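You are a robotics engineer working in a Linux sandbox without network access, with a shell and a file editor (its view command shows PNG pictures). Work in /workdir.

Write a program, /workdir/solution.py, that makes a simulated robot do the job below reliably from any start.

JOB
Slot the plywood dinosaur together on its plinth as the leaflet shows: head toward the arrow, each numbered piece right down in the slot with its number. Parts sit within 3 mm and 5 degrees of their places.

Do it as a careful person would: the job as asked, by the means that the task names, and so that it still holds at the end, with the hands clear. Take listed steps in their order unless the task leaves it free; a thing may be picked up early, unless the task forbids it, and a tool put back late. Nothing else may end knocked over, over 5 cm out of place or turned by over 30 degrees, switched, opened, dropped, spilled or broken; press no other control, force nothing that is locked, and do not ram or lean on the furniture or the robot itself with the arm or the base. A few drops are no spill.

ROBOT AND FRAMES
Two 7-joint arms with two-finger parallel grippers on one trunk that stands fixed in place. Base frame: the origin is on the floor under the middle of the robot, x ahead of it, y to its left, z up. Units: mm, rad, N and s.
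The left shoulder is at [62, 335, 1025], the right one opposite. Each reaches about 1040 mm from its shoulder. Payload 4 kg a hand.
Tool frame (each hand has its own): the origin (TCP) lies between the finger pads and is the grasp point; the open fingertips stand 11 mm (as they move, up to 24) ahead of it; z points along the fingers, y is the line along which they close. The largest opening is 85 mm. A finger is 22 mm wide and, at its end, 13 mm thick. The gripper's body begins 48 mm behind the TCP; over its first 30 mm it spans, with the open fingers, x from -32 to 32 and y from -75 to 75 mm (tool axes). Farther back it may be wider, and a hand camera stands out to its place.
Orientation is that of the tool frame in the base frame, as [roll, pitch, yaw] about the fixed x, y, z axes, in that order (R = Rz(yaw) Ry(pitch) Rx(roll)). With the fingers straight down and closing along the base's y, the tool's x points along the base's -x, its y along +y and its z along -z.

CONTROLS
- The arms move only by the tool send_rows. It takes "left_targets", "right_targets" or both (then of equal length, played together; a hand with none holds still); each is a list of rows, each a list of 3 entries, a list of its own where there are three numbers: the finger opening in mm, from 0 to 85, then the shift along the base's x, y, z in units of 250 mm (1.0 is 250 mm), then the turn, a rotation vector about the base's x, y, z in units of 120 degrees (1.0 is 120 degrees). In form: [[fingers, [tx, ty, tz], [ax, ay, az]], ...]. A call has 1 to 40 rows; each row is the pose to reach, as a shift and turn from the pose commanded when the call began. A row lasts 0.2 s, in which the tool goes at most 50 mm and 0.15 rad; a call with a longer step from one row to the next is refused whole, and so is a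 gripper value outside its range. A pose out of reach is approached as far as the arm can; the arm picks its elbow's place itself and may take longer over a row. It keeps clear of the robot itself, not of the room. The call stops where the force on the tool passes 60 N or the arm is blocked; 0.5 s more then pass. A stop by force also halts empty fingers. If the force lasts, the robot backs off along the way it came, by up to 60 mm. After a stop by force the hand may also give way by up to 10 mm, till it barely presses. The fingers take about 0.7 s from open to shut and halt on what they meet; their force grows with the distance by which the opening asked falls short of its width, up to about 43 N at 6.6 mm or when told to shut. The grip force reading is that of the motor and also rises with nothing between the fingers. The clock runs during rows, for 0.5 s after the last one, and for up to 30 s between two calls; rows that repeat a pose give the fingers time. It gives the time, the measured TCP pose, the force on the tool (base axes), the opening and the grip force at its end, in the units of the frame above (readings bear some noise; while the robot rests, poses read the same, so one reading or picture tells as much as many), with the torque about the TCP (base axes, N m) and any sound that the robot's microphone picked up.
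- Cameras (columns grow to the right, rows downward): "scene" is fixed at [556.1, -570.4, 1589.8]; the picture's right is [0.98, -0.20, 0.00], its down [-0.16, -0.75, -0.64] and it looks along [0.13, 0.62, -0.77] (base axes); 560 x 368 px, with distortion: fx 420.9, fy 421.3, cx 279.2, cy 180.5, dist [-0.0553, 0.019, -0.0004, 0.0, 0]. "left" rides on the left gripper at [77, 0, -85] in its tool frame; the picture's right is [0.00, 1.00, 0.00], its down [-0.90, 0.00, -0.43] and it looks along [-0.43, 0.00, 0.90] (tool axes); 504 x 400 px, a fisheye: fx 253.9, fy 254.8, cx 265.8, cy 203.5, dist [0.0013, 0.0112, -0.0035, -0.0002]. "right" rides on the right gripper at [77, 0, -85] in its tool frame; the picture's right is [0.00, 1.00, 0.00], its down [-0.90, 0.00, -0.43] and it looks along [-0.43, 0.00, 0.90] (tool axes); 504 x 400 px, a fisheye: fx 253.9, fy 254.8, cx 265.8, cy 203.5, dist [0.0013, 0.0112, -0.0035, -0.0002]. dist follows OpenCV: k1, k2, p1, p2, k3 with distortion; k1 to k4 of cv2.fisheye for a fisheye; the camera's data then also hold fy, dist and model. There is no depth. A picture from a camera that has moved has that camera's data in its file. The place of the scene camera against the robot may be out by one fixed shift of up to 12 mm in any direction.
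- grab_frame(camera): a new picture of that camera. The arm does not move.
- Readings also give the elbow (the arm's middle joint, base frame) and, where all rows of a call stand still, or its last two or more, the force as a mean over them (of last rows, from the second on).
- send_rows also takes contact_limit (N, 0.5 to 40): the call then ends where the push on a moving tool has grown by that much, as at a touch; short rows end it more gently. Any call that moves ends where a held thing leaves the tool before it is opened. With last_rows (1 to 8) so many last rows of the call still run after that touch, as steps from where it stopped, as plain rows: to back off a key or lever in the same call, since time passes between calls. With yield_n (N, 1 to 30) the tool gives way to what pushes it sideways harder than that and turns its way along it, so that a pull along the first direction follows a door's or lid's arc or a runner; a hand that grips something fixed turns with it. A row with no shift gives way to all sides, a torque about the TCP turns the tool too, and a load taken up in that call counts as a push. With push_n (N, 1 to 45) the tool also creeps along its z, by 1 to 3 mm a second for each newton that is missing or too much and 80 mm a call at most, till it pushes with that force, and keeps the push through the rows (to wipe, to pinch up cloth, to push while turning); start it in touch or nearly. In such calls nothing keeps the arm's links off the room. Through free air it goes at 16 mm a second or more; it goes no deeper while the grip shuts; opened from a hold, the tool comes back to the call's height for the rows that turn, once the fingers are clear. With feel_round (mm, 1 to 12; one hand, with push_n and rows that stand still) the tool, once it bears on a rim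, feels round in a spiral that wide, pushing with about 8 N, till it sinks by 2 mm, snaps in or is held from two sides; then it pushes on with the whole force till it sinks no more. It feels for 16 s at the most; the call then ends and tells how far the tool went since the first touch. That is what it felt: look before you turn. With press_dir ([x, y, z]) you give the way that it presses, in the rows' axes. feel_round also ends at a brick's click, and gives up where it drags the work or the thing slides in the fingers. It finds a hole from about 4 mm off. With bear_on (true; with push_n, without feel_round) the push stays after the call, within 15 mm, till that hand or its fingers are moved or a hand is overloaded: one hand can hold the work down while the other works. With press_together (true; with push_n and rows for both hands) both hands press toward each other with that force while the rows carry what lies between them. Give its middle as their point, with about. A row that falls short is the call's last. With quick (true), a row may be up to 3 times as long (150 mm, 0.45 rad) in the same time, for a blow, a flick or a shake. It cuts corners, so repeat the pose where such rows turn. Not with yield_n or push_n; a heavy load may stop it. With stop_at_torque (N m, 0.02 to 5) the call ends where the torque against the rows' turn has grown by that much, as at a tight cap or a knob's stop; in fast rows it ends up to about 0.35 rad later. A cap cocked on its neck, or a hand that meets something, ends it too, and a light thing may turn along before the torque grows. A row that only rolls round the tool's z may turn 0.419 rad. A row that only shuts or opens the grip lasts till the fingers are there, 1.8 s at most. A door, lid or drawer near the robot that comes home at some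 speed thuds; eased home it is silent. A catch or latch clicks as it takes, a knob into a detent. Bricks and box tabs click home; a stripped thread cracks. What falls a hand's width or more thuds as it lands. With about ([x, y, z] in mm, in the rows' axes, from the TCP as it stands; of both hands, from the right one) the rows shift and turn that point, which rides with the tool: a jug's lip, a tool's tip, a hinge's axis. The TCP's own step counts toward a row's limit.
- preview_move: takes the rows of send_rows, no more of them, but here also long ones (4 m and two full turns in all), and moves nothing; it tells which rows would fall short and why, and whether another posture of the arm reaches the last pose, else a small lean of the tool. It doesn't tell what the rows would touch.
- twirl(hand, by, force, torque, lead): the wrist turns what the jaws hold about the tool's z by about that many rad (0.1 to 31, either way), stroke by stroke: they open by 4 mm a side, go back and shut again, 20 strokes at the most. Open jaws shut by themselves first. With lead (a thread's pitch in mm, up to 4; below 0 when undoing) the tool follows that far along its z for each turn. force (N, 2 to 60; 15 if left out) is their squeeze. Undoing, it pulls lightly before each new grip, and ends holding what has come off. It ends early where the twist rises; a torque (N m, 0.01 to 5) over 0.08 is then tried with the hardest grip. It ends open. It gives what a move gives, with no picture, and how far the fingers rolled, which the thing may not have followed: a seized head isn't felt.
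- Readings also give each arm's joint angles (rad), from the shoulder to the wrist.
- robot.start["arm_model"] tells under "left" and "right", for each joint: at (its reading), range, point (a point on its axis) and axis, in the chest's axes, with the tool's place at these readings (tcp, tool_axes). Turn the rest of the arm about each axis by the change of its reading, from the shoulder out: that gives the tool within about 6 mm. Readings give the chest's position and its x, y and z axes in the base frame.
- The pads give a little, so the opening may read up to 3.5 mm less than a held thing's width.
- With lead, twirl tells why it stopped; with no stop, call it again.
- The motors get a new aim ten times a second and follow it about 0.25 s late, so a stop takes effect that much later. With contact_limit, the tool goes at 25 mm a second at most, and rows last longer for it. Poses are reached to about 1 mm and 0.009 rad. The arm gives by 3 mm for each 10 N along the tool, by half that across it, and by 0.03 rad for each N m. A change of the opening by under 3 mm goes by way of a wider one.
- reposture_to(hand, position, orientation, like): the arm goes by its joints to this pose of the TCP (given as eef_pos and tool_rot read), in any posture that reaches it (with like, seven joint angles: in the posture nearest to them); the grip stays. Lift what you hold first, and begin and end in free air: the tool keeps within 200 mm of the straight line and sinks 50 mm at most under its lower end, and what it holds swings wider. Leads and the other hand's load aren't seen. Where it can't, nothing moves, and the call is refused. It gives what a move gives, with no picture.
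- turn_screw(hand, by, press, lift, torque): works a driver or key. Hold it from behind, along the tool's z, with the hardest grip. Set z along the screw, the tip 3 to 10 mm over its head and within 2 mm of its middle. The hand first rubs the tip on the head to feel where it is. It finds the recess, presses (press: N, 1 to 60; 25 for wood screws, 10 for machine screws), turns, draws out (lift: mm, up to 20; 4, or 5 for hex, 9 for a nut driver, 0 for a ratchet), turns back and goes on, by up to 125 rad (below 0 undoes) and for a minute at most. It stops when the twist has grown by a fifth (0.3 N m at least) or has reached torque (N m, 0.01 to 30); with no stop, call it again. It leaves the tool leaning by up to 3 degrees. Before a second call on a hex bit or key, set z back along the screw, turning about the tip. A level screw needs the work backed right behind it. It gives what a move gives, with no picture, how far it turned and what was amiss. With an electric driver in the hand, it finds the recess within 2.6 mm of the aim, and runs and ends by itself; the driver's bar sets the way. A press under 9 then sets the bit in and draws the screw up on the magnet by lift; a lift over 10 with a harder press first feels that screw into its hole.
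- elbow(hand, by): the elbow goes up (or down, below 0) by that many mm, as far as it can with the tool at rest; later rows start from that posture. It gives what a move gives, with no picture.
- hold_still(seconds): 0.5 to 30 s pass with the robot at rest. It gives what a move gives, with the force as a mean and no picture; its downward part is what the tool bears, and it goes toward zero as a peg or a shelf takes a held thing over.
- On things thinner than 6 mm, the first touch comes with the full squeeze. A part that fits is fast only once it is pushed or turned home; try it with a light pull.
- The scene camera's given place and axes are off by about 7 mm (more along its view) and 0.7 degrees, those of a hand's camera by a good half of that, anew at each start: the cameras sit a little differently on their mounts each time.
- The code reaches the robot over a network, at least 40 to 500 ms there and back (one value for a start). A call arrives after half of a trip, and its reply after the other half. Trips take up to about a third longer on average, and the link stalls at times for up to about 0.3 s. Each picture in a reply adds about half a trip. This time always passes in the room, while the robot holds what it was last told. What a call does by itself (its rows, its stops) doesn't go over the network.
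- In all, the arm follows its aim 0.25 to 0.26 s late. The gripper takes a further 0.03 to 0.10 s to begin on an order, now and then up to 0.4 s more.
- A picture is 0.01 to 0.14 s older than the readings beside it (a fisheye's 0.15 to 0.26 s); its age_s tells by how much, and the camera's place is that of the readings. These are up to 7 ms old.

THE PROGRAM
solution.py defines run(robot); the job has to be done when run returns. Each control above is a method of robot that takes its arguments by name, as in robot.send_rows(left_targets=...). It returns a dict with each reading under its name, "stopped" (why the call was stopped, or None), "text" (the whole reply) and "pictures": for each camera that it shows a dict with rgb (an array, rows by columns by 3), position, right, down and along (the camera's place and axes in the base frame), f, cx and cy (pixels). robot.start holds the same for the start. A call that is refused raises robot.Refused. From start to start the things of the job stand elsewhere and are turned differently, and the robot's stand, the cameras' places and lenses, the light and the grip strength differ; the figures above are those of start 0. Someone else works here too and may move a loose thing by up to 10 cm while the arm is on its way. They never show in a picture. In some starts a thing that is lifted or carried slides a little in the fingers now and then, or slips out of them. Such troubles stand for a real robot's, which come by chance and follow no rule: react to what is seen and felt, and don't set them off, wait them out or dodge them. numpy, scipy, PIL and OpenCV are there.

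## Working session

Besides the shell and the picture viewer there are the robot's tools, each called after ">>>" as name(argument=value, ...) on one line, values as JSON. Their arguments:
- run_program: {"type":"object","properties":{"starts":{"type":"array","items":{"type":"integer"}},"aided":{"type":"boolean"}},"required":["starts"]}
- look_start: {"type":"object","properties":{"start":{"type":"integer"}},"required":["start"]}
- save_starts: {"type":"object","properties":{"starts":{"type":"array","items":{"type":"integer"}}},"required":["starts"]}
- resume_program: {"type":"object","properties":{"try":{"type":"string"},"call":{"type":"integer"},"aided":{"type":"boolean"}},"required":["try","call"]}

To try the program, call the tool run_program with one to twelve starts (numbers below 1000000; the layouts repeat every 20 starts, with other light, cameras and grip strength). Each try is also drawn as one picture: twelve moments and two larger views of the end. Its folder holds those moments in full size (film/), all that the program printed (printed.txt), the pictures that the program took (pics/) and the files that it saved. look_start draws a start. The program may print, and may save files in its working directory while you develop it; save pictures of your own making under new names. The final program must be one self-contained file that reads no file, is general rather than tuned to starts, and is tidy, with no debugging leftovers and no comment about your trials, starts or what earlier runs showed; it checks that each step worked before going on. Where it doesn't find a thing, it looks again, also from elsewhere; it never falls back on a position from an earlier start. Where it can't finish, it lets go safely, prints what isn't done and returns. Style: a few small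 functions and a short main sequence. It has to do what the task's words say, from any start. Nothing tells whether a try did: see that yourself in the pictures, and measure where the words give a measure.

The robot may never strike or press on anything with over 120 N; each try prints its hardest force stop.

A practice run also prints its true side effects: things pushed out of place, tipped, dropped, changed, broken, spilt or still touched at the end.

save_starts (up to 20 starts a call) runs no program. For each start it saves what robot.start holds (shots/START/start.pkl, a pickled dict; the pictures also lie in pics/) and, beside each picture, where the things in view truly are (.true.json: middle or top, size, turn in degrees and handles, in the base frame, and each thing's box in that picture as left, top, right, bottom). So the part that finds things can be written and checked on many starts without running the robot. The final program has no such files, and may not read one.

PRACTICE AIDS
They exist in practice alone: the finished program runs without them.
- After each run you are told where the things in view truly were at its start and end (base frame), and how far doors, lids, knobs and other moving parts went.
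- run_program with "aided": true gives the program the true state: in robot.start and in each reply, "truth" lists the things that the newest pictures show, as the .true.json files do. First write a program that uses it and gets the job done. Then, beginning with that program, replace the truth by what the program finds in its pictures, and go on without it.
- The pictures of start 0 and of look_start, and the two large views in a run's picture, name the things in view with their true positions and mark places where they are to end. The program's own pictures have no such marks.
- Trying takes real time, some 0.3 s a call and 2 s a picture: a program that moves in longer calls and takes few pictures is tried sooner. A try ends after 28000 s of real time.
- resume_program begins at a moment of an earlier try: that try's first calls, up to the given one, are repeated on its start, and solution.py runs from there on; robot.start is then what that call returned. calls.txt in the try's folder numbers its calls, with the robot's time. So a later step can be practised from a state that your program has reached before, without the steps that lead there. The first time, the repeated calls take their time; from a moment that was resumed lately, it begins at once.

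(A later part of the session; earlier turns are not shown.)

```bash
cd /workdir; ls; wc -l src/*.py; cat src/a_head.py src/b_vision.py
```

```text
base.py
cal0.py
cal17R.npy
dev_drop.py
dev_log.py
e1.py
e2.py
e3.py
e4.py
fits.py
ik.py
lg.py
lib.py
moved.py
mv.py
old
pics
pics.py
runs
shape0.py
shape1.py
shape2.py
shape3.py
shape4.py
shape5.py
sheet.py
shots
showposes.pkl
solution.py
src
start0
t1.py
t2.py
t3.py
t4.py
t5.py
tab.py
v
views.pkl
x1.py
   83 src/a_head.py
  205 src/b_vision.py
   95 src/c_kit.py
  121 src/d_hands.py
  168 src/e_setup.py
  254 src/f_job.py
  926 total
"""Slots the plywood dinosaur together on its plinth.

Lengths are in mm and poses are 4 x 4 matrices. A piece's own frame has its origin in the middle of its
lower edge, x across and y up; the model's lies on the plinth's top, with x toward the tail and z up.
"""
from contextlib import suppress
from functools import reduce
from itertools import product

import cv2
import numpy as np
from numpy import pi, radians
from numpy.linalg import inv, norm
from scipy.fft import fft2, ifft2, next_fast_len
from scipy.spatial.transform import Rotation


# ---------------------------------------------------------------- poses

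def pose(xyz=(0, 0, 0), turn=(0, 0, 0)):
    m = np.eye(4)
    m[:3, :3], m[:3, 3] = cv2.Rodrigues(np.array(turn, float))[0], xyz
    return m


def shift(x=0, y=0, z=0):
    return pose((x, y, z))


def spin(x=0, y=0, z=0):
    return pose(turn=(x, y, z))


def apply(m, points):
    return np.asarray(points) @ m[:3, :3].T + m[:3, 3]


def place_of(m):
    return m[:3, 3]


def turn_of(m):
    return Rotation.from_matrix(m[:3, :3]).as_rotvec()


def heading_of(m):
    return np.arctan2(m[1, 0], m[0, 0])


def distance(a, b):
    return norm(place_of(a) - place_of(b))


def raised(at, height):
    return shift(z=height - place_of(at)[2]) @ at


def turned(at, turn):
    return shift(*place_of(at)) @ spin(*turn) @ shift(*-place_of(at)) @ at


def between(a, b, part):
    return shift(*part * (place_of(b) - place_of(a))) @ turned(a, part * turn_of(b @ inv(a)))


def unit(v):
    return v / (norm(v, axis=-1, keepdims=True) + 1e-9)


class Play:
    """An unknown shift and turn, of about so many mm along and rad about each axis; fit() finds it."""

    def __init__(self, mm, rad):
        self.spread = np.r_[np.broadcast_to(mm, 3), np.broadcast_to(rad, 3)]
        self.x = np.zeros(6)


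def resolve(chain):
    """The pose at the end of a chain of poses and Plays."""
    links = [pose(*np.split(link.x * link.spread, 2)) if isinstance(link, Play) else link for link in chain]
    return reduce(np.matmul, links, np.eye(4))


# ---------------------------------------------------------------- seeing

class Slab:
    """An outline in the x-y plane (anticlockwise), drawn out along z; marks are dark patches on its top."""

    def __init__(self, outline, thick=6.0, marks=()):
        self.outline, self.thick = np.array(outline, float), thick
        self.rim = self.samples([self.outline], 2.0)
        self.marks = self.samples([np.array(mark, float)[::-1] for mark in marks], 1.0)
        self.low = np.append(self.outline.min(0), -thick / 2)
        self.high = np.append(self.outline.max(0), thick / 2)
        self.middle = (self.low + self.high) / 2
        solid = np.zeros((2 * (self.high - self.low)[1::-1] + 2).astype(int), np.uint8)
        cv2.fillPoly(solid, [np.int32(16 * (self.outline - self.low[:2]))], 1, shift=3)
        self.solid = cv2.erode(solid, np.ones((3, 3)), borderValue=0) > 0

    @staticmethod
    def samples(loops, step):
        """Points along the loops, and the outward normal at each."""
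        rows = []
        for loop in loops:
            for a, b in zip(loop, np.roll(loop, -1, 0)):
                n = int(norm(b - a) / step + 0.3)
                dx, dy = unit(b - a)
                rows += [[*(a + (b - a) * (k + 1) / (n + 1)), 0, dy, -dx, 0] for k in range(n)]
        return np.hsplit(np.reshape(rows, (-1, 6)), 2)

    def hides(self, eye, points):
        """Which points lie behind this slab as seen from the eye (all in its own frame)."""
        ray = points - eye + 1e-9
        a, b = (self.low - eye) / ray, (self.high - eye) / ray
        enter = np.maximum(np.minimum(a, b).max(-1), 0)
        leave = np.minimum(np.maximum(a, b).min(-1), 1 - 1 / norm(ray, axis=-1))
        hidden = enter < leave
        along = np.linspace(enter[hidden], leave[hidden], 10)[..., None]
        cells = (2 * (eye + along * ray[hidden] - self.low) + 0.5).astype(int)
        hidden[hidden] = self.solid[cells[..., 1], cells[..., 0]].any(0)
        return hidden

    def cast(self, at, eye, side):
        """The edges of one face as the eye casts them on the x-y plane: points, outward normals, and the scale."""
        points, normals = (np.vstack(both) for both in zip(self.rim, self.marks))
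        rays = apply(at, points + [(0, 0, side * self.thick / 2)]) - eye
        scale = -eye[2] / rays[:, 2:]
        across = np.cross(np.cross([0, 0, side], normals) @ at[:3, :3].T, -rays)
        return (eye + scale * rays)[:, :2], unit(across[:, :2]), scale.mean()

    def edges(self, eye, thinnest):
        """The edges that face the eye: points, ways across them toward the darker side, and channels.

        The cut walls are burnt dark (channel 0); a face with no wall in sight ends where the wood's colour does (1).
        """
        near = np.array([0, 0, np.sign(eye[2])])
        points, normals = self.rim
        far = norm(eye - points, axis=1)
        wall = self.thick * ((eye - points) * normals).sum(1) > thinnest * far ** 2
        face = ~wall & (abs(eye[2]) > self.thick / 2 + 0.15 * far)
        sets = [(points[wall], normals[wall], side, -side, 0) for side in (near, -near)]
        sets += [(points[face], normals[face], near, normals[face], 1), (*self.marks, near, self.marks[1], 0)]
        rows = np.vstack([np.c_[p + side * self.thick / 2, np.cross([0, 0, 1], n), way + 0 * p, np.full(len(p), channel)]
                          for p, n, side, way, channel in sets])
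        points, tangents, ways, channels = np.hsplit(rows, [3, 6, 9])
        across = unit(np.cross(tangents, points - eye))
        return points, across * np.sign((across * ways).sum(1))[:, None], channels[:, 0].astype(int)


class Picture:
    """One picture of a hand camera; eye is the chain to the camera's pose, hands the slabs that stand in the way."""

    def __init__(self, data, lens, hands):
        self.data, self.hands = data, hands
        given = Rotation.from_matrix(np.c_[data["right"], data["down"], data["along"]])
        self.eye = [pose(data["position"], given.as_rotvec()), lens]
        r, g, b = np.moveaxis(np.float32(data["rgb"]), 2, 0)
        level = cv2.GaussianBlur((r + g + b) / 3, (0, 0), 12) + 15
        self.channels = np.dstack([(g + b) / 2, r - b]) / level[..., None]
        lit = cv2.dilate(np.uint8(r + g + b > 12), np.ones((3, 3)))
        self.inside = np.float32(cv2.erode(lit, np.ones((13, 13)), borderValue=0))

    def place(self):
        return place_of(resolve(self.eye))

    def project(self, points):
        x, y, z = np.moveaxis(apply(inv(resolve(self.eye)), points), -1, 0)
        r = np.hypot(x, y) + 1e-9
        angle, data = np.arctan2(r, z), self.data
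        scale = angle * np.polyval([*data["dist"][::-1], 1], angle ** 2) / r
        return np.stack([data["f"] * x * scale + data["cx"], data["fy"] * y * scale + data["cy"]], -1)

    def read(self, image, points):
        """The image's values where a grid of points shows."""
        return cv2.remap(image, np.float32(self.project(points)), None, cv2.INTER_LINEAR)

    def shows(self, points, slabs=()):
        """Which points lie in the picture, and not behind a hand or one of these (slab, pose)."""
        eye = self.place()
        seen = self.read(self.inside, np.array(points, ndmin=3)).reshape(points.shape[:-1]) > 0.5
        for slab, at in [*slabs, *self.hands]:
            seen &= ~slab.hides(apply(inv(at), eye), apply(inv(at), points))
        return seen

    def match(self, slab, at, others, reach):
        """Looks for the slab's edges within reach (pixels) of where they should be.

        Gives their points, how they move in the picture (pixels per mm), by how much they miss, and weights.
        """
        points, across, channels = slab.edges(apply(inv(at), self.place()), 1.5 / self.data["f"])
        points, across = apply(at, points), across @ at[:3, :3].T
        seen = self.shows(points, [(slab, at)])
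        seen &= self.shows(points + 0.8 * across, others) & self.shows(points - 0.8 * across, others)
        points, across, channels, rows = points[seen], across[seen], channels[seen], np.arange(seen.sum())
        if not seen.any():
            return points, across, np.zeros(0), np.zeros(0)
        scale = norm(self.project(points + across) - self.project(points), axis=1)[:, None]
        steps = np.arange(-reach - 1.5, reach + 1.6, 0.5)
        profile = self.read(self.channels, points[:, None] + steps[:, None] * (across / scale)[:, None])[rows, :, channels]
        fall, steps = profile[:, :-4] - profile[:, 4:], steps[3:-3]
        peak = (fall[:, 1:-1] >= fall[:, :-2]) & (fall[:, 1:-1] > fall[:, 2:])
        best = np.argmax(peak * np.minimum(fall[:, 1:-1], 0.3) / (1 + (steps / reach) ** 2), 1)
        a, b, c = (fall[rows, best + k] for k in range(3))
        miss = steps[best] + np.clip(0.25 * (a - c) / np.minimum(a - 2 * b + c, -1e-6), -0.25, 0.25)
        return points, across * scale, miss, peak[rows, best] * np.clip((b - 0.05) / 0.12, 0, 1)


def leverage(chain, plays, points, pulls):
    """How many pixels the edge points move for each number of each Play."""
    slopes = np.zeros((len(points), len(plays), 6))
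    for k, link in enumerate(chain):
        if isinstance(link, Play):
            at = resolve(chain[:k + 1])
            turning = np.cross(points - place_of(at), pulls)
            slopes[:, plays.index(link)] = np.c_[pulls @ at[:3, :3], turning @ at[:3, :3]] * link.spread
    return slopes.reshape(len(points), 6 * len(plays))


def fit(pictures, things, reaches=(5, 3, 2, 1.5), others=()):
    """Sets the Plays in the chains of the things (slab, chain) and cameras so that the edges fit the pictures.

    Gives for each thing the share of its edges that were found in place.
    """
    chains = [chain for _, chain in things] + [picture.eye for picture in pictures]
    plays = list({id(link): link for chain in chains for link in chain if isinstance(link, Play)}.values())
    for reach in reaches:
        slabs, rows = [(slab, resolve(chain)) for slab, chain in things], []
        for picture in pictures:
            for k, (_, chain) in enumerate(things):
                points, pulls, miss, weight = picture.match(*slabs[k], [*slabs[:k], *slabs[k + 1:], *others], reach)
                slopes = leverage(chain, plays, points, pulls) - leverage(picture.eye, plays, points, pulls)
                rows.append((slopes, miss, weight, np.full(len(miss), k)))
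        slopes, miss, weight, owner = map(np.concatenate, zip(*rows))
        x, step = np.concatenate([play.x for play in plays]), np.zeros(6 * len(plays))
        for width in (reach, 0.5 * reach, 0.3 * reach, 0.3 * reach):
            trusted = slopes.T * weight / (1 + ((miss - slopes @ step) / width) ** 2)
            step = np.linalg.solve(trusted @ slopes + np.eye(len(x)), trusted @ miss - x)
        for play, value in zip(plays, (x + step).reshape(-1, 6)):
            play.x = value
    found = weight * (abs(miss - slopes @ step) < 0.8)
    return np.bincount(owner, found, len(things)) / (np.bincount(owner, minlength=len(things)) + 10)


def grid(plane, span, cell):
    x, y = np.meshgrid(*(np.arange(-n, n + 1) * cell for n in np.int32(np.ceil(np.divide(span, cell)))))
    return apply(plane, np.dstack([x, y, 0 * x]))


def search(picture, slab, plane, span, poses, cell=1.0, others=()):
    """Slides the slab from each pose along the plane, within span, to where its face fits the picture best.

    The poses are given in the plane's frame. Gives (score, pose) for each one whose face is turned to the camera.
    """
    eye, casts = apply(inv(plane), picture.place()), []
    for at in poses:
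        facing = unit(eye - apply(at, slab.middle)) @ at[:3, 2]
        if abs(facing) > 0.3:
            casts.append((at, *slab.cast(at, eye, np.sign(facing))))
    radius = int(max([abs(edge).max() for _, edge, _, _ in casts], default=0) / cell + 2)
    points = grid(plane, np.add(span, radius * cell), cell)
    seen = cv2.erode(np.uint8(picture.shows(points, others)), np.ones((3, 3)))
    down, right = np.gradient(cv2.GaussianBlur(picture.read(picture.channels @ np.float32([1, 0.7]), points), (0, 0), 1))
    slopes = seen * (right + 1j * down) / (np.hypot(right, down) + 0.02)
    spectrum = fft2(slopes, [next_fast_len(size) for size in slopes.shape])
    steps, found = np.array(slopes.shape[::-1]) // 2 - radius, []
    for at, edge, normals, scale in casts:
        template = np.zeros_like(spectrum)
        np.add.at(template, tuple(np.int32(np.rint(edge / cell) + radius).T[::-1]), normals @ [-1, -1j] / len(edge))
        scores = ifft2(spectrum * fft2(template).conj()).real
        _, score, _, where = cv2.minMaxLoc(scores[:2 * steps[1] + 1, :2 * steps[0] + 1])
        found.append((score, plane @ shift(*(where - steps) * cell / scale) @ at))
    return found


def headings(first, last):
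    return [spin(z=radians(angle)) for angle in range(first, last + 1, 3)]


def best(scored, count):
    return sorted(scored, key=lambda entry: -entry[0])[:count]


def refine(picture, slab, guesses, play, others=()):
    """Fits the slab from each guessed pose with this play (mm, rad); gives the best share and its pose."""
    chains = [[at, Play(*play)] for at in guesses]
    return best([(fit([picture], [(slab, chain)], others=others)[0], resolve(chain)) for chain in chains], 1)[0]
```

```bash
cd /workdir; cat src/c_kit.py src/d_hands.py
```

```text
# ---------------------------------------------------------------- the kit, as cut

def notch(x, floor, left, right):
    """A slot's outline, walked from its left lip to its right one; the lips stand at these heights."""
    lean = 4 * np.sign(floor - left)
    return [(x - 4.7, left), (x - 3.2, left + lean), (x - 3.2, floor),
            (x + 3.2, floor), (x + 3.2, right + lean), (x + 4.7, right)]


def mirrored(half):
    return [*half, *[(-x, y) for x, y in half[::-1] if x]]


def oval(wide, high, end):
    """A slightly squared ellipse, from (wide, 0) up to where x is end."""
    angles = np.linspace(0, np.arccos((end / wide) ** 1.1), 9)
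    return list(zip(wide * np.cos(angles) ** (1 / 1.1), high * np.sin(angles) ** (1 / 1.1)))


def rib(wide, floor):
    arch = oval(wide - 11, floor - 15, 4.7)[::-1] if floor > 20 else [(4.7, 0)]
    return mirrored(notch(0, floor, 0, arch[0][1])[3:5] + arch + oval(wide, floor + 14.4, 8) + [(8, floor + 28)])


def legs(foot, wide):
    toe = [(-12, 44), (-6, 26), (-10, 15.5), (-10, 12), (-6, 12), (-6, 1.5), (-4.5, 0),
           (4.5, 0), (6, 1.5), (6, 12), (11, 12), (11, 16), (7, 24)]
    hip = [(wide, 48), (wide, 66), (wide - 8, 73), (wide - 8, 87)]
    return mirrored([(0, 48)] + [(foot + x, y) for x, y in toe] + hip + notch(0, 70, 87, 87)[:2:-1])


def frill():
    return mirrored(notch(0, 16, 0, 0)[3:] + [(20, 0), (37.7, 16.1), (43, 22.9), (38.9, 30.4), (41.3, 38.4), (34.8, 43.8),
                                              (34, 52.3), (26, 55), (22.4, 62.6), (13.8, 62.3), (8, 67.7), (0, 65)])


def horns():
    return mirrored(notch(0, 14, 0, 0)[3:] + [(15, 0), (15, 30), (21, 44), (23, 66), (14, 48), (6, 34), (0, 34)])


def spine():
    def slots(*numbers):
        return [point for number in numbers for point in notch(*SLOTS[number])[::-1]]

    head = [(-131, 35), (-140.3, 50.3), (-143.3, 30.9), (-153.3, 20.8), (-155.5, 9.3), (-146.3, 14.7), (-129.5, 13.2),
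            (-146.9, 7), (-129, 3), (-103, 3), (-91, 7), (-79, 0)]
    under = notch(-63, 18, 0, 0) + notch(63, 18, 0, 0) + [(78, 0), (89, 3), (155, 3), (157, 7)]
    return head + under + slots(9, 8) + [(63, 43)] + slots(7, 6, 5, 4, 3) + [(-63, 42)] + slots(2, 1)


def plinth():
    corners = [(73, 30), (-73, 30), (-73, -30), (73, -30)]
    outline = [(x + 22 * np.cos(a), y + 22 * np.sin(a))
               for k, (x, y) in enumerate(corners) for a in radians(90 * k + np.arange(0, 91, 30))]
    mortises = [np.add([(-4.3, -7.3), (4.3, -7.3), (4.3, 7.3), (-4.3, 7.3)], middle)
                for middle in [(-63, -22), (-63, 22), (63, -30), (63, 30)]]
    return Slab(outline, 18, mortises + [[(-90, 0), (-61, -8), (-70, 0), (-61, 8)]])


class Piece:
    """A piece with its seat in the model and the fingertips' place on it.

    On its way down it can first touch its support at the height meets over the seat; from enters on the slots guide it.
    """

    def __init__(self, name, outline, seat, tips, meets, enters):
        self.name, self.slab, self.seat, self.tips, self.meets, self.enters = name, Slab(outline), seat, tips, meets, enters


def crosswise(x, z):
    return shift(x, 0, z) @ spin(z=pi / 2) @ spin(x=pi / 2)


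def numbered(number, name, outline, floor, tips):
    x, spine_floor, *lips = SLOTS[number]
    depths = max(lips) - spine_floor, floor if floor < 20 else 15.5
    return Piece(f"{name} ({number})", outline, crosswise(x, 40 + spine_floor - floor), tips, sum(depths), max(depths))


SLOTS = {1: (-109, 29, 40.5, 41.4), 2: (-87, 26, 39.5, 39.5), 3: (-42, 34, 45.8, 47.5), 4: (-21, 37, 49.3, 49.8),
         5: (0, 39, 51.5, 51.8), 6: (21, 38, 50.6, 50.3), 7: (42, 35, 48.5, 46.9), 8: (87, 23, 37.4, 34.6),
         9: (109, 16, 30.5, 27)}
RIBS = [(3, "shoulder rib", 30, 32.3, 42), (4, "chest rib", 38, 42.3, 52), (5, "belly rib", 45, 49, 58),
        (6, "flank rib", 34, 37.2, 46), (7, "loin rib", 26, 27.3, 37), (8, "large tail bone", 20, 18.15, 28),
        (9, "small tail bone", 15, 14, 28)]
PLINTH = plinth()
RACK = Slab([(-100, -175), (100, -175), (100, 175), (-100, 175)], 15)
LEGS = [Piece("fore legs", legs(22, 31), crosswise(-63, -12), (0, 60), 12, 12),
        Piece("hind legs", legs(30, 40), crosswise(63, -12), (0, 60), 12, 12)]
SPINE = Piece("spine", spine(), shift(z=40) @ spin(x=pi / 2), (0, 25), 35, 18)
KIT = [*LEGS, SPINE,
       *[numbered(number, name, rib(wide, floor), floor, (0, tips)) for number, name, wide, floor, tips in RIBS],
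       numbered(2, "frill", frill(), 16, (0, 35)), numbered(1, "horns", horns(), 14, (-5, 30))]


# ---------------------------------------------------------------- the hands

TABLE = 740
CLEAR = TABLE + 280
UPRIGHT = (0, 0.7, 0, 1.5, 0, 0.9, 0)
SIDELONG = (0, 1, 0.45, 1.4, 1.7, -1.5, 0.7)


class Trouble(Exception):
    """A step that didn't work."""


def aim(point, heading, tilt=0.0):
    """The tool at this point, its camera toward the heading and its fingers tilted that way from straight down."""
    return shift(*point) @ spin(z=heading) @ spin(y=-tilt) @ spin(x=pi)


def view(point, away, heading, tilt, roll=0.0):
    """The tool's pose for its camera to see this point, clear of the fingers, along the line that aim() gives."""
    return aim(point, heading, tilt) @ spin(z=roll) @ shift(z=-away) @ spin(y=radians(10)) @ shift(-77, 0, 85)


class Hand:
    """An arm with its gripper and camera.

    The tool's pose reads as at and was commanded as told; hold is its pose in the frame of the piece that it has taken.
    """

    def __init__(self, robot, name, side):
        self.robot, self.name, self.shoulder = robot, name, np.array([62, 335 * side, 1025])
        self.opening, self.lens, self.hold, self.other = 85.0, Play(4, 0.007), None, None
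        self.read(robot.start)

    def read(self, reply):
        turn = Rotation.from_euler("xyz", reply[f"{self.name}_tool_rot"]).as_rotvec()
        self.at = self.told = pose(reply[f"{self.name}_eef_pos"], turn)
        self.width, self.force = reply[f"{self.name}_grip_width"], reply[f"{self.name}_ft_force"]

    def move(self, *path, step=45, **options):
        """Sends the tool through these poses; tells whether it was stopped on the way."""
        rows = []
        for start, end in zip([self.told, *path], path):
            count = int(max(distance(start, end) / step, norm(turn_of(end @ inv(start))) / 0.14)) + 1
            for part in range(1, count + 1):
                at = between(start, end, part / count)
                rows.append([self.opening, ((place_of(at) - place_of(self.told)) / 250).tolist(),
                             (turn_of(at @ inv(self.told)) / radians(120)).tolist()])
        reply = self.robot.send_rows(**{f"{self.name}_targets": rows + rows[-1:]}, **options)
        self.read(reply)
        if not reply["stopped"] and distance(self.at, path[-1]) < 3:
            self.told = between(path[-1], self.at, 0.5)
        return bool(reply["stopped"])

    def go(self, *path, within=5.0, **options):
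        """Like move, through free air: the tool has to arrive, and corrects itself till it is that near."""
        for _ in range(8):
            if self.move(*path, **options):
                raise Trouble(f"the {self.name} hand was stopped on its way")
            if distance(self.at, path[-1]) < within:
                return
            path = path[-1:]
        if distance(self.at, path[-1]) > 5:
            raise Trouble(f"the {self.name} hand didn't get to its place")

    def strain(self, *poses):
        """By how much the wrist would be beyond easy reach at the farthest of these poses."""
        return max(0, *(norm(apply(at, (0, 0, -310)) - self.shoulder) - 712 for at in poses))

    def leaned(self, at):
        """This pose, with the wrist leaned toward the shoulder as far as it takes to reach it."""
        axis = unit(np.cross(self.shoulder - place_of(at), at[:3, 2]))
        return min((turned(at, lean * axis) for lean in np.arange(0, 0.8, 0.02)), key=self.strain)

    def rise(self):
        if place_of(self.at)[2] < CLEAR - 20:
            self.go(self.leaned(raised(self.told, CLEAR)))

    def swing(self, goal, posture):
        """Goes by the joints into the posture most like this one; where no way is found, it starts from nearer."""
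        for _ in range(5):
            try:
                self.read(self.robot.reposture_to(hand=self.name, position=place_of(goal).tolist(), like=list(posture),
                                                  orientation=Rotation.from_matrix(goal[:3, :3]).as_euler("xyz").tolist()))
                break
            except self.robot.Refused:
                self.move(self.leaned(between(self.told, goal, 0.35)))
        if distance(self.at, goal) > 20:
            raise Trouble(f"the {self.name} hand didn't get across")

    def travel(self, goal, posture=UPRIGHT):
        """Goes up, across, and down to the goal."""
        self.rise()
        self.swing(self.leaned(raised(goal, CLEAR)), posture)
        self.go(goal)

    def park(self):
        home = aim((500, 1.2 * self.shoulder[1], CLEAR), 0)
        if distance(self.at, home) > 5:
            self.travel(home)

    def grip(self, opening):
        """Sets the fingers, with the arm at rest."""
        self.opening = float(opening)
        self.read(self.robot.send_rows(**{f"{self.name}_targets": [[self.opening, [0, 0, 0], [0, 0, 0]]] * 2}))

    def holds(self):
        return self.opening == 0 and self.width > 2.5

    def body(self):
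        """The gripper as slabs with their poses."""
        gap, at = self.width / 2, self.at @ spin(z=pi / 2) @ spin(x=pi / 2)
        tip = 25 - 0.15 * self.width
        finger = [(gap - 1, tip), (gap - 1, -15), (0, -40), (0, -60), (72, -60), (gap + 30, -25), (gap + 15, -8), (gap + 14, tip)]
        palm = Slab([(-75, -48), (-75, -250), (75, -250), (75, -48)], 70)
        return [(Slab(finger, 26), at), (Slab(finger, 26), at @ spin(y=pi)), (palm, at)]

    def look(self):
        data = self.robot.grab_frame(camera=self.name)["pictures"][self.name]
        return Picture(data, self.lens, self.body() + self.other.body())
```

```bash
cd /workdir; cat src/e_setup.py
```

```text
# ---------------------------------------------------------------- the plinth

def overview(hand, y):
    hand.travel(aim((560, y, CLEAR), 0, radians(20)))
    return hand.look()


class Model:
    """The plinth's pose as last seen, and the pieces that are in it."""

    def __init__(self):
        self.at, self.built = None, []

    def things(self, base):
        """The plinth and its pieces as fit() takes them; base is the chain to the model's pose."""
        pieces = [(piece.slab, [*base, piece.seat, Play((0.4, 0.3, 0.7), (0.015, 0.004, 0.008))]) for piece in self.built]
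        return [(PLINTH, [*base, shift(z=-PLINTH.thick / 2)]), *pieces]

    def slabs(self):
        return [(slab, resolve(chain)) for slab, chain in self.things([self.at])]

    def find(self, hand, near):
        """Finds the model from above, round this y."""
        for y in (near, near - 120, near + 80):
            picture, plane = overview(hand, y), shift(660, y, TABLE + PLINTH.thick / 2)
            guesses = best(search(picture, PLINTH, plane, (200, 240), headings(0, 357), 2), 6)
            bases = [[at @ shift(z=PLINTH.thick / 2), Play((4, 4, 0), (0, 0, 0.05))] for _, at in guesses]
            share, base = best([(fit([picture], self.things(base)).mean(), base) for base in bases], 1)[0]
            LOG("plinth", share, place_of(resolve(base)), np.degrees(heading_of(resolve(base))))  # DEV
            if share > 0.3:
                self.at = resolve(base)
                return
        raise Trouble("the plinth isn't in sight")


def upright_over(plinth, point):
    """The tool straight down over this point of the plinth, its fingers in line with it."""
    return aim(apply(plinth, point), heading_of(plinth) % pi - pi / 2)


def hover(hand, plinth, at):
    """Goes high over this pose of the tool; tells whether the plinth still lies where it was seen."""
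    hand.go(hand.leaned(shift(z=130) @ at))
    share, at = refine(hand.look(), PLINTH, [plinth @ shift(z=-PLINTH.thick / 2)], ((4, 4, 0), (0, 0, 0.05)))
    LOG("  still there", share, place_of(at))  # DEV
    return share > 0.25


def drag_plinth(hand, plinth, goal):
    """Slides the plinth to this place with the open fingertips pressed on it."""
    top, way = upright_over(plinth, (0, 0, 11)), shift(*(goal - place_of(plinth))[:2])
    hand.opening = 85.0
    if hover(hand, plinth, top):
        hand.go(shift(z=8) @ top)
        if hand.move(shift(z=-8) @ top, step=3, contact_limit=5):
            hand.move(hand.told, hand.told, push_n=15)
            hand.move(way @ hand.told, step=20, push_n=15)
        hand.move(shift(z=60) @ hand.told)


def turn_plinth(hand, plinth, angle):
    """Turns the plinth by about this angle, pushing one end of a long side round the other end."""
    def swung(end, part):
        return plinth @ shift(x=-70 * end) @ spin(z=angle * part) @ shift(x=70 * end) @ inv(plinth)

    end = min((1, -1), key=lambda end: apply(swung(end, 1), place_of(plinth)) @ [0.3, 1, 0])
    side = -end * np.sign(angle)
    touch, clear = (upright_over(plinth, (60 * end, side * y, 14)) for y in (63, 80))
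    hand.opening = 0.0
    if hover(hand, plinth, clear):
        hand.go(hand.leaned(shift(z=20) @ clear))
        if not hand.move(hand.leaned(clear), step=5, contact_limit=6):
            hand.move(*[hand.leaned(swung(end, part) @ touch) for part in np.linspace(0, 1, 11)], step=12)
            hand.move(hand.leaned(swung(end, 1) @ clear))
        hand.move(hand.leaned(shift(z=60) @ hand.told))


def bring_plinth(hand, model, rack):
    """Brings the plinth beside the rack, where both hands reach every slot."""
    goal = rack.at @ shift(-51, -286, PLINTH.thick - RACK.thick) @ spin(z=radians(228))
    clearing = apply(rack.at, (-45, -320, 0))
    for _ in range(16):
        model.find(hand, clearing[1])
        angle = turn_of(goal @ inv(model.at))[2]
        if abs(angle) < radians(5) and distance(model.at, goal) < 10:
            return
        if abs(angle) < radians(5):
            drag_plinth(hand, model.at, place_of(goal))
        elif norm(place_of(model.at) - clearing) > 30:
            drag_plinth(hand, model.at, clearing)
        else:
            turn_plinth(hand, model.at, np.clip(angle, -1.1, 1.1))
    raise Trouble("the plinth wouldn't come to the working place")


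def calibrate(hand, model, heading):
    """Finds how the hand's camera sits on its mount, from four looks at the plinth."""
    pictures, hand.opening, hand.lens = [], 85.0, Play(4, 0.007)
    for turn, roll in [(0, 90), (-45, 0), (45, 0), (0, -90)]:
        hand.travel(view(place_of(model.at), 230, heading + radians(turn), radians(30), radians(roll)))
        pictures.append(hand.look())
    base = [model.at, Play((6, 6, 2), (0, 0, 0.03))]
    share = fit(pictures, model.things(base), (24, 16, 12, 8, 5, 3, 2, 1.5))[0]
    LOG("calibrate", share, place_of(resolve(base)), hand.lens.x * hand.lens.spread * [1, 1, 1, 1000, 1000, 1000])  # DEV
    if share < 0.45:
        raise Trouble("the plinth isn't where it was seen")
    model.at, hand.lens = resolve(base), resolve([hand.lens])


# ---------------------------------------------------------------- the rack

class Rack:
    """The blue rack's pose, and those of the pieces that stand in its grooves."""

    def __init__(self):
        self.at, self.spots = None, {}

    def find(self, hand):
        for y in (200, 100, 300, 400):
            points, picture = grid(shift(640, y, TABLE + RACK.thick), (300, 450), 2), overview(hand, y)
            redness = picture.read(picture.channels[..., 1], points)
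            blue = np.uint8(redness < np.percentile(redness, 75) - 0.48)
            blue = cv2.morphologyEx(cv2.morphologyEx(blue, cv2.MORPH_OPEN, np.ones((3, 3))), cv2.MORPH_CLOSE, np.ones((15, 15)))
            for contour in cv2.findContours(blue, cv2.RETR_EXTERNAL, cv2.CHAIN_APPROX_SIMPLE)[0]:
                middle, size, angle = cv2.minAreaRect(np.float32(points[contour[:, 0, 1], contour[:, 0, 0], :2]))
                if np.allclose(sorted(size), 2 * RACK.high[:2], atol=20):
                    self.at = shift(*middle, TABLE + RACK.thick) @ spin(z=radians((angle + 45) % 90 - 45))
                    LOG("rack", place_of(self.at), heading_of(self.at))  # DEV
                    return
        raise Trouble("the rack isn't in sight")

    def view(self, point):
        return view(point, 220, heading_of(self.at), radians(40), pi / 2)

    def standing(self, picture, piece, at, lean=0.01):
        """How well a piece that stands in a groove about here fits the picture, and its pose."""
        foot, block = raised(at, place_of(self.at)[2] - 9), (RACK, self.at @ shift(z=-RACK.thick / 2))
        return refine(picture, piece.slab, [foot], ((3, 0.7, 1.5), (lean, 0.005, 0.005)), [block])

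    def survey(self, hand, pieces):
        """Finds these pieces in the grooves by their shapes."""
        self.find(hand)
        hand.opening, self.spots = 26.0, {}
        hand.travel(self.view(apply(self.at, (-56, 110, 25))))
        guesses = {piece: [] for piece in pieces}
        for x, y in [(-56, 110), (-56, 0), (-56, -110), (56, -110), (56, 0), (56, 110)]:
            hand.go(self.view(apply(self.at, (x, y, 25))))
            picture = hand.look()
            for piece, groove in product(pieces, (x - 28, x + 28)):
                plane = self.at @ shift(groove, y, -9) @ spin(z=-pi / 2) @ spin(x=pi / 2)
                guesses[piece] += [(*found, picture) for found in search(picture, piece.slab, plane, (70, 6), [shift()])]
        fits = [(*self.standing(picture, piece, at), piece) for piece in pieces for _, at, picture in best(guesses[piece], 4)]
        for share, at, piece in best(fits, len(fits)):
            if share > 0.35 and piece not in self.spots and all(distance(at, taken) > 25 for taken in self.spots.values()):
                self.spots[piece] = at
                LOG("  survey", piece.name, round(share, 2), place_of(at))  # DEV

    def locate(self, hand, piece):
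        """A fresh look at the piece where it last stood; gives its pose, or None if it isn't there."""
        if piece in self.spots:
            hand.opening = 26.0
            hand.travel(self.view(apply(self.spots[piece], (0, 30, 0))))
            share, at = self.standing(hand.look(), piece, self.spots[piece], 0.05)
            LOG("  stands", share, place_of(at))  # DEV
            if share > 0.35:
                return at
```

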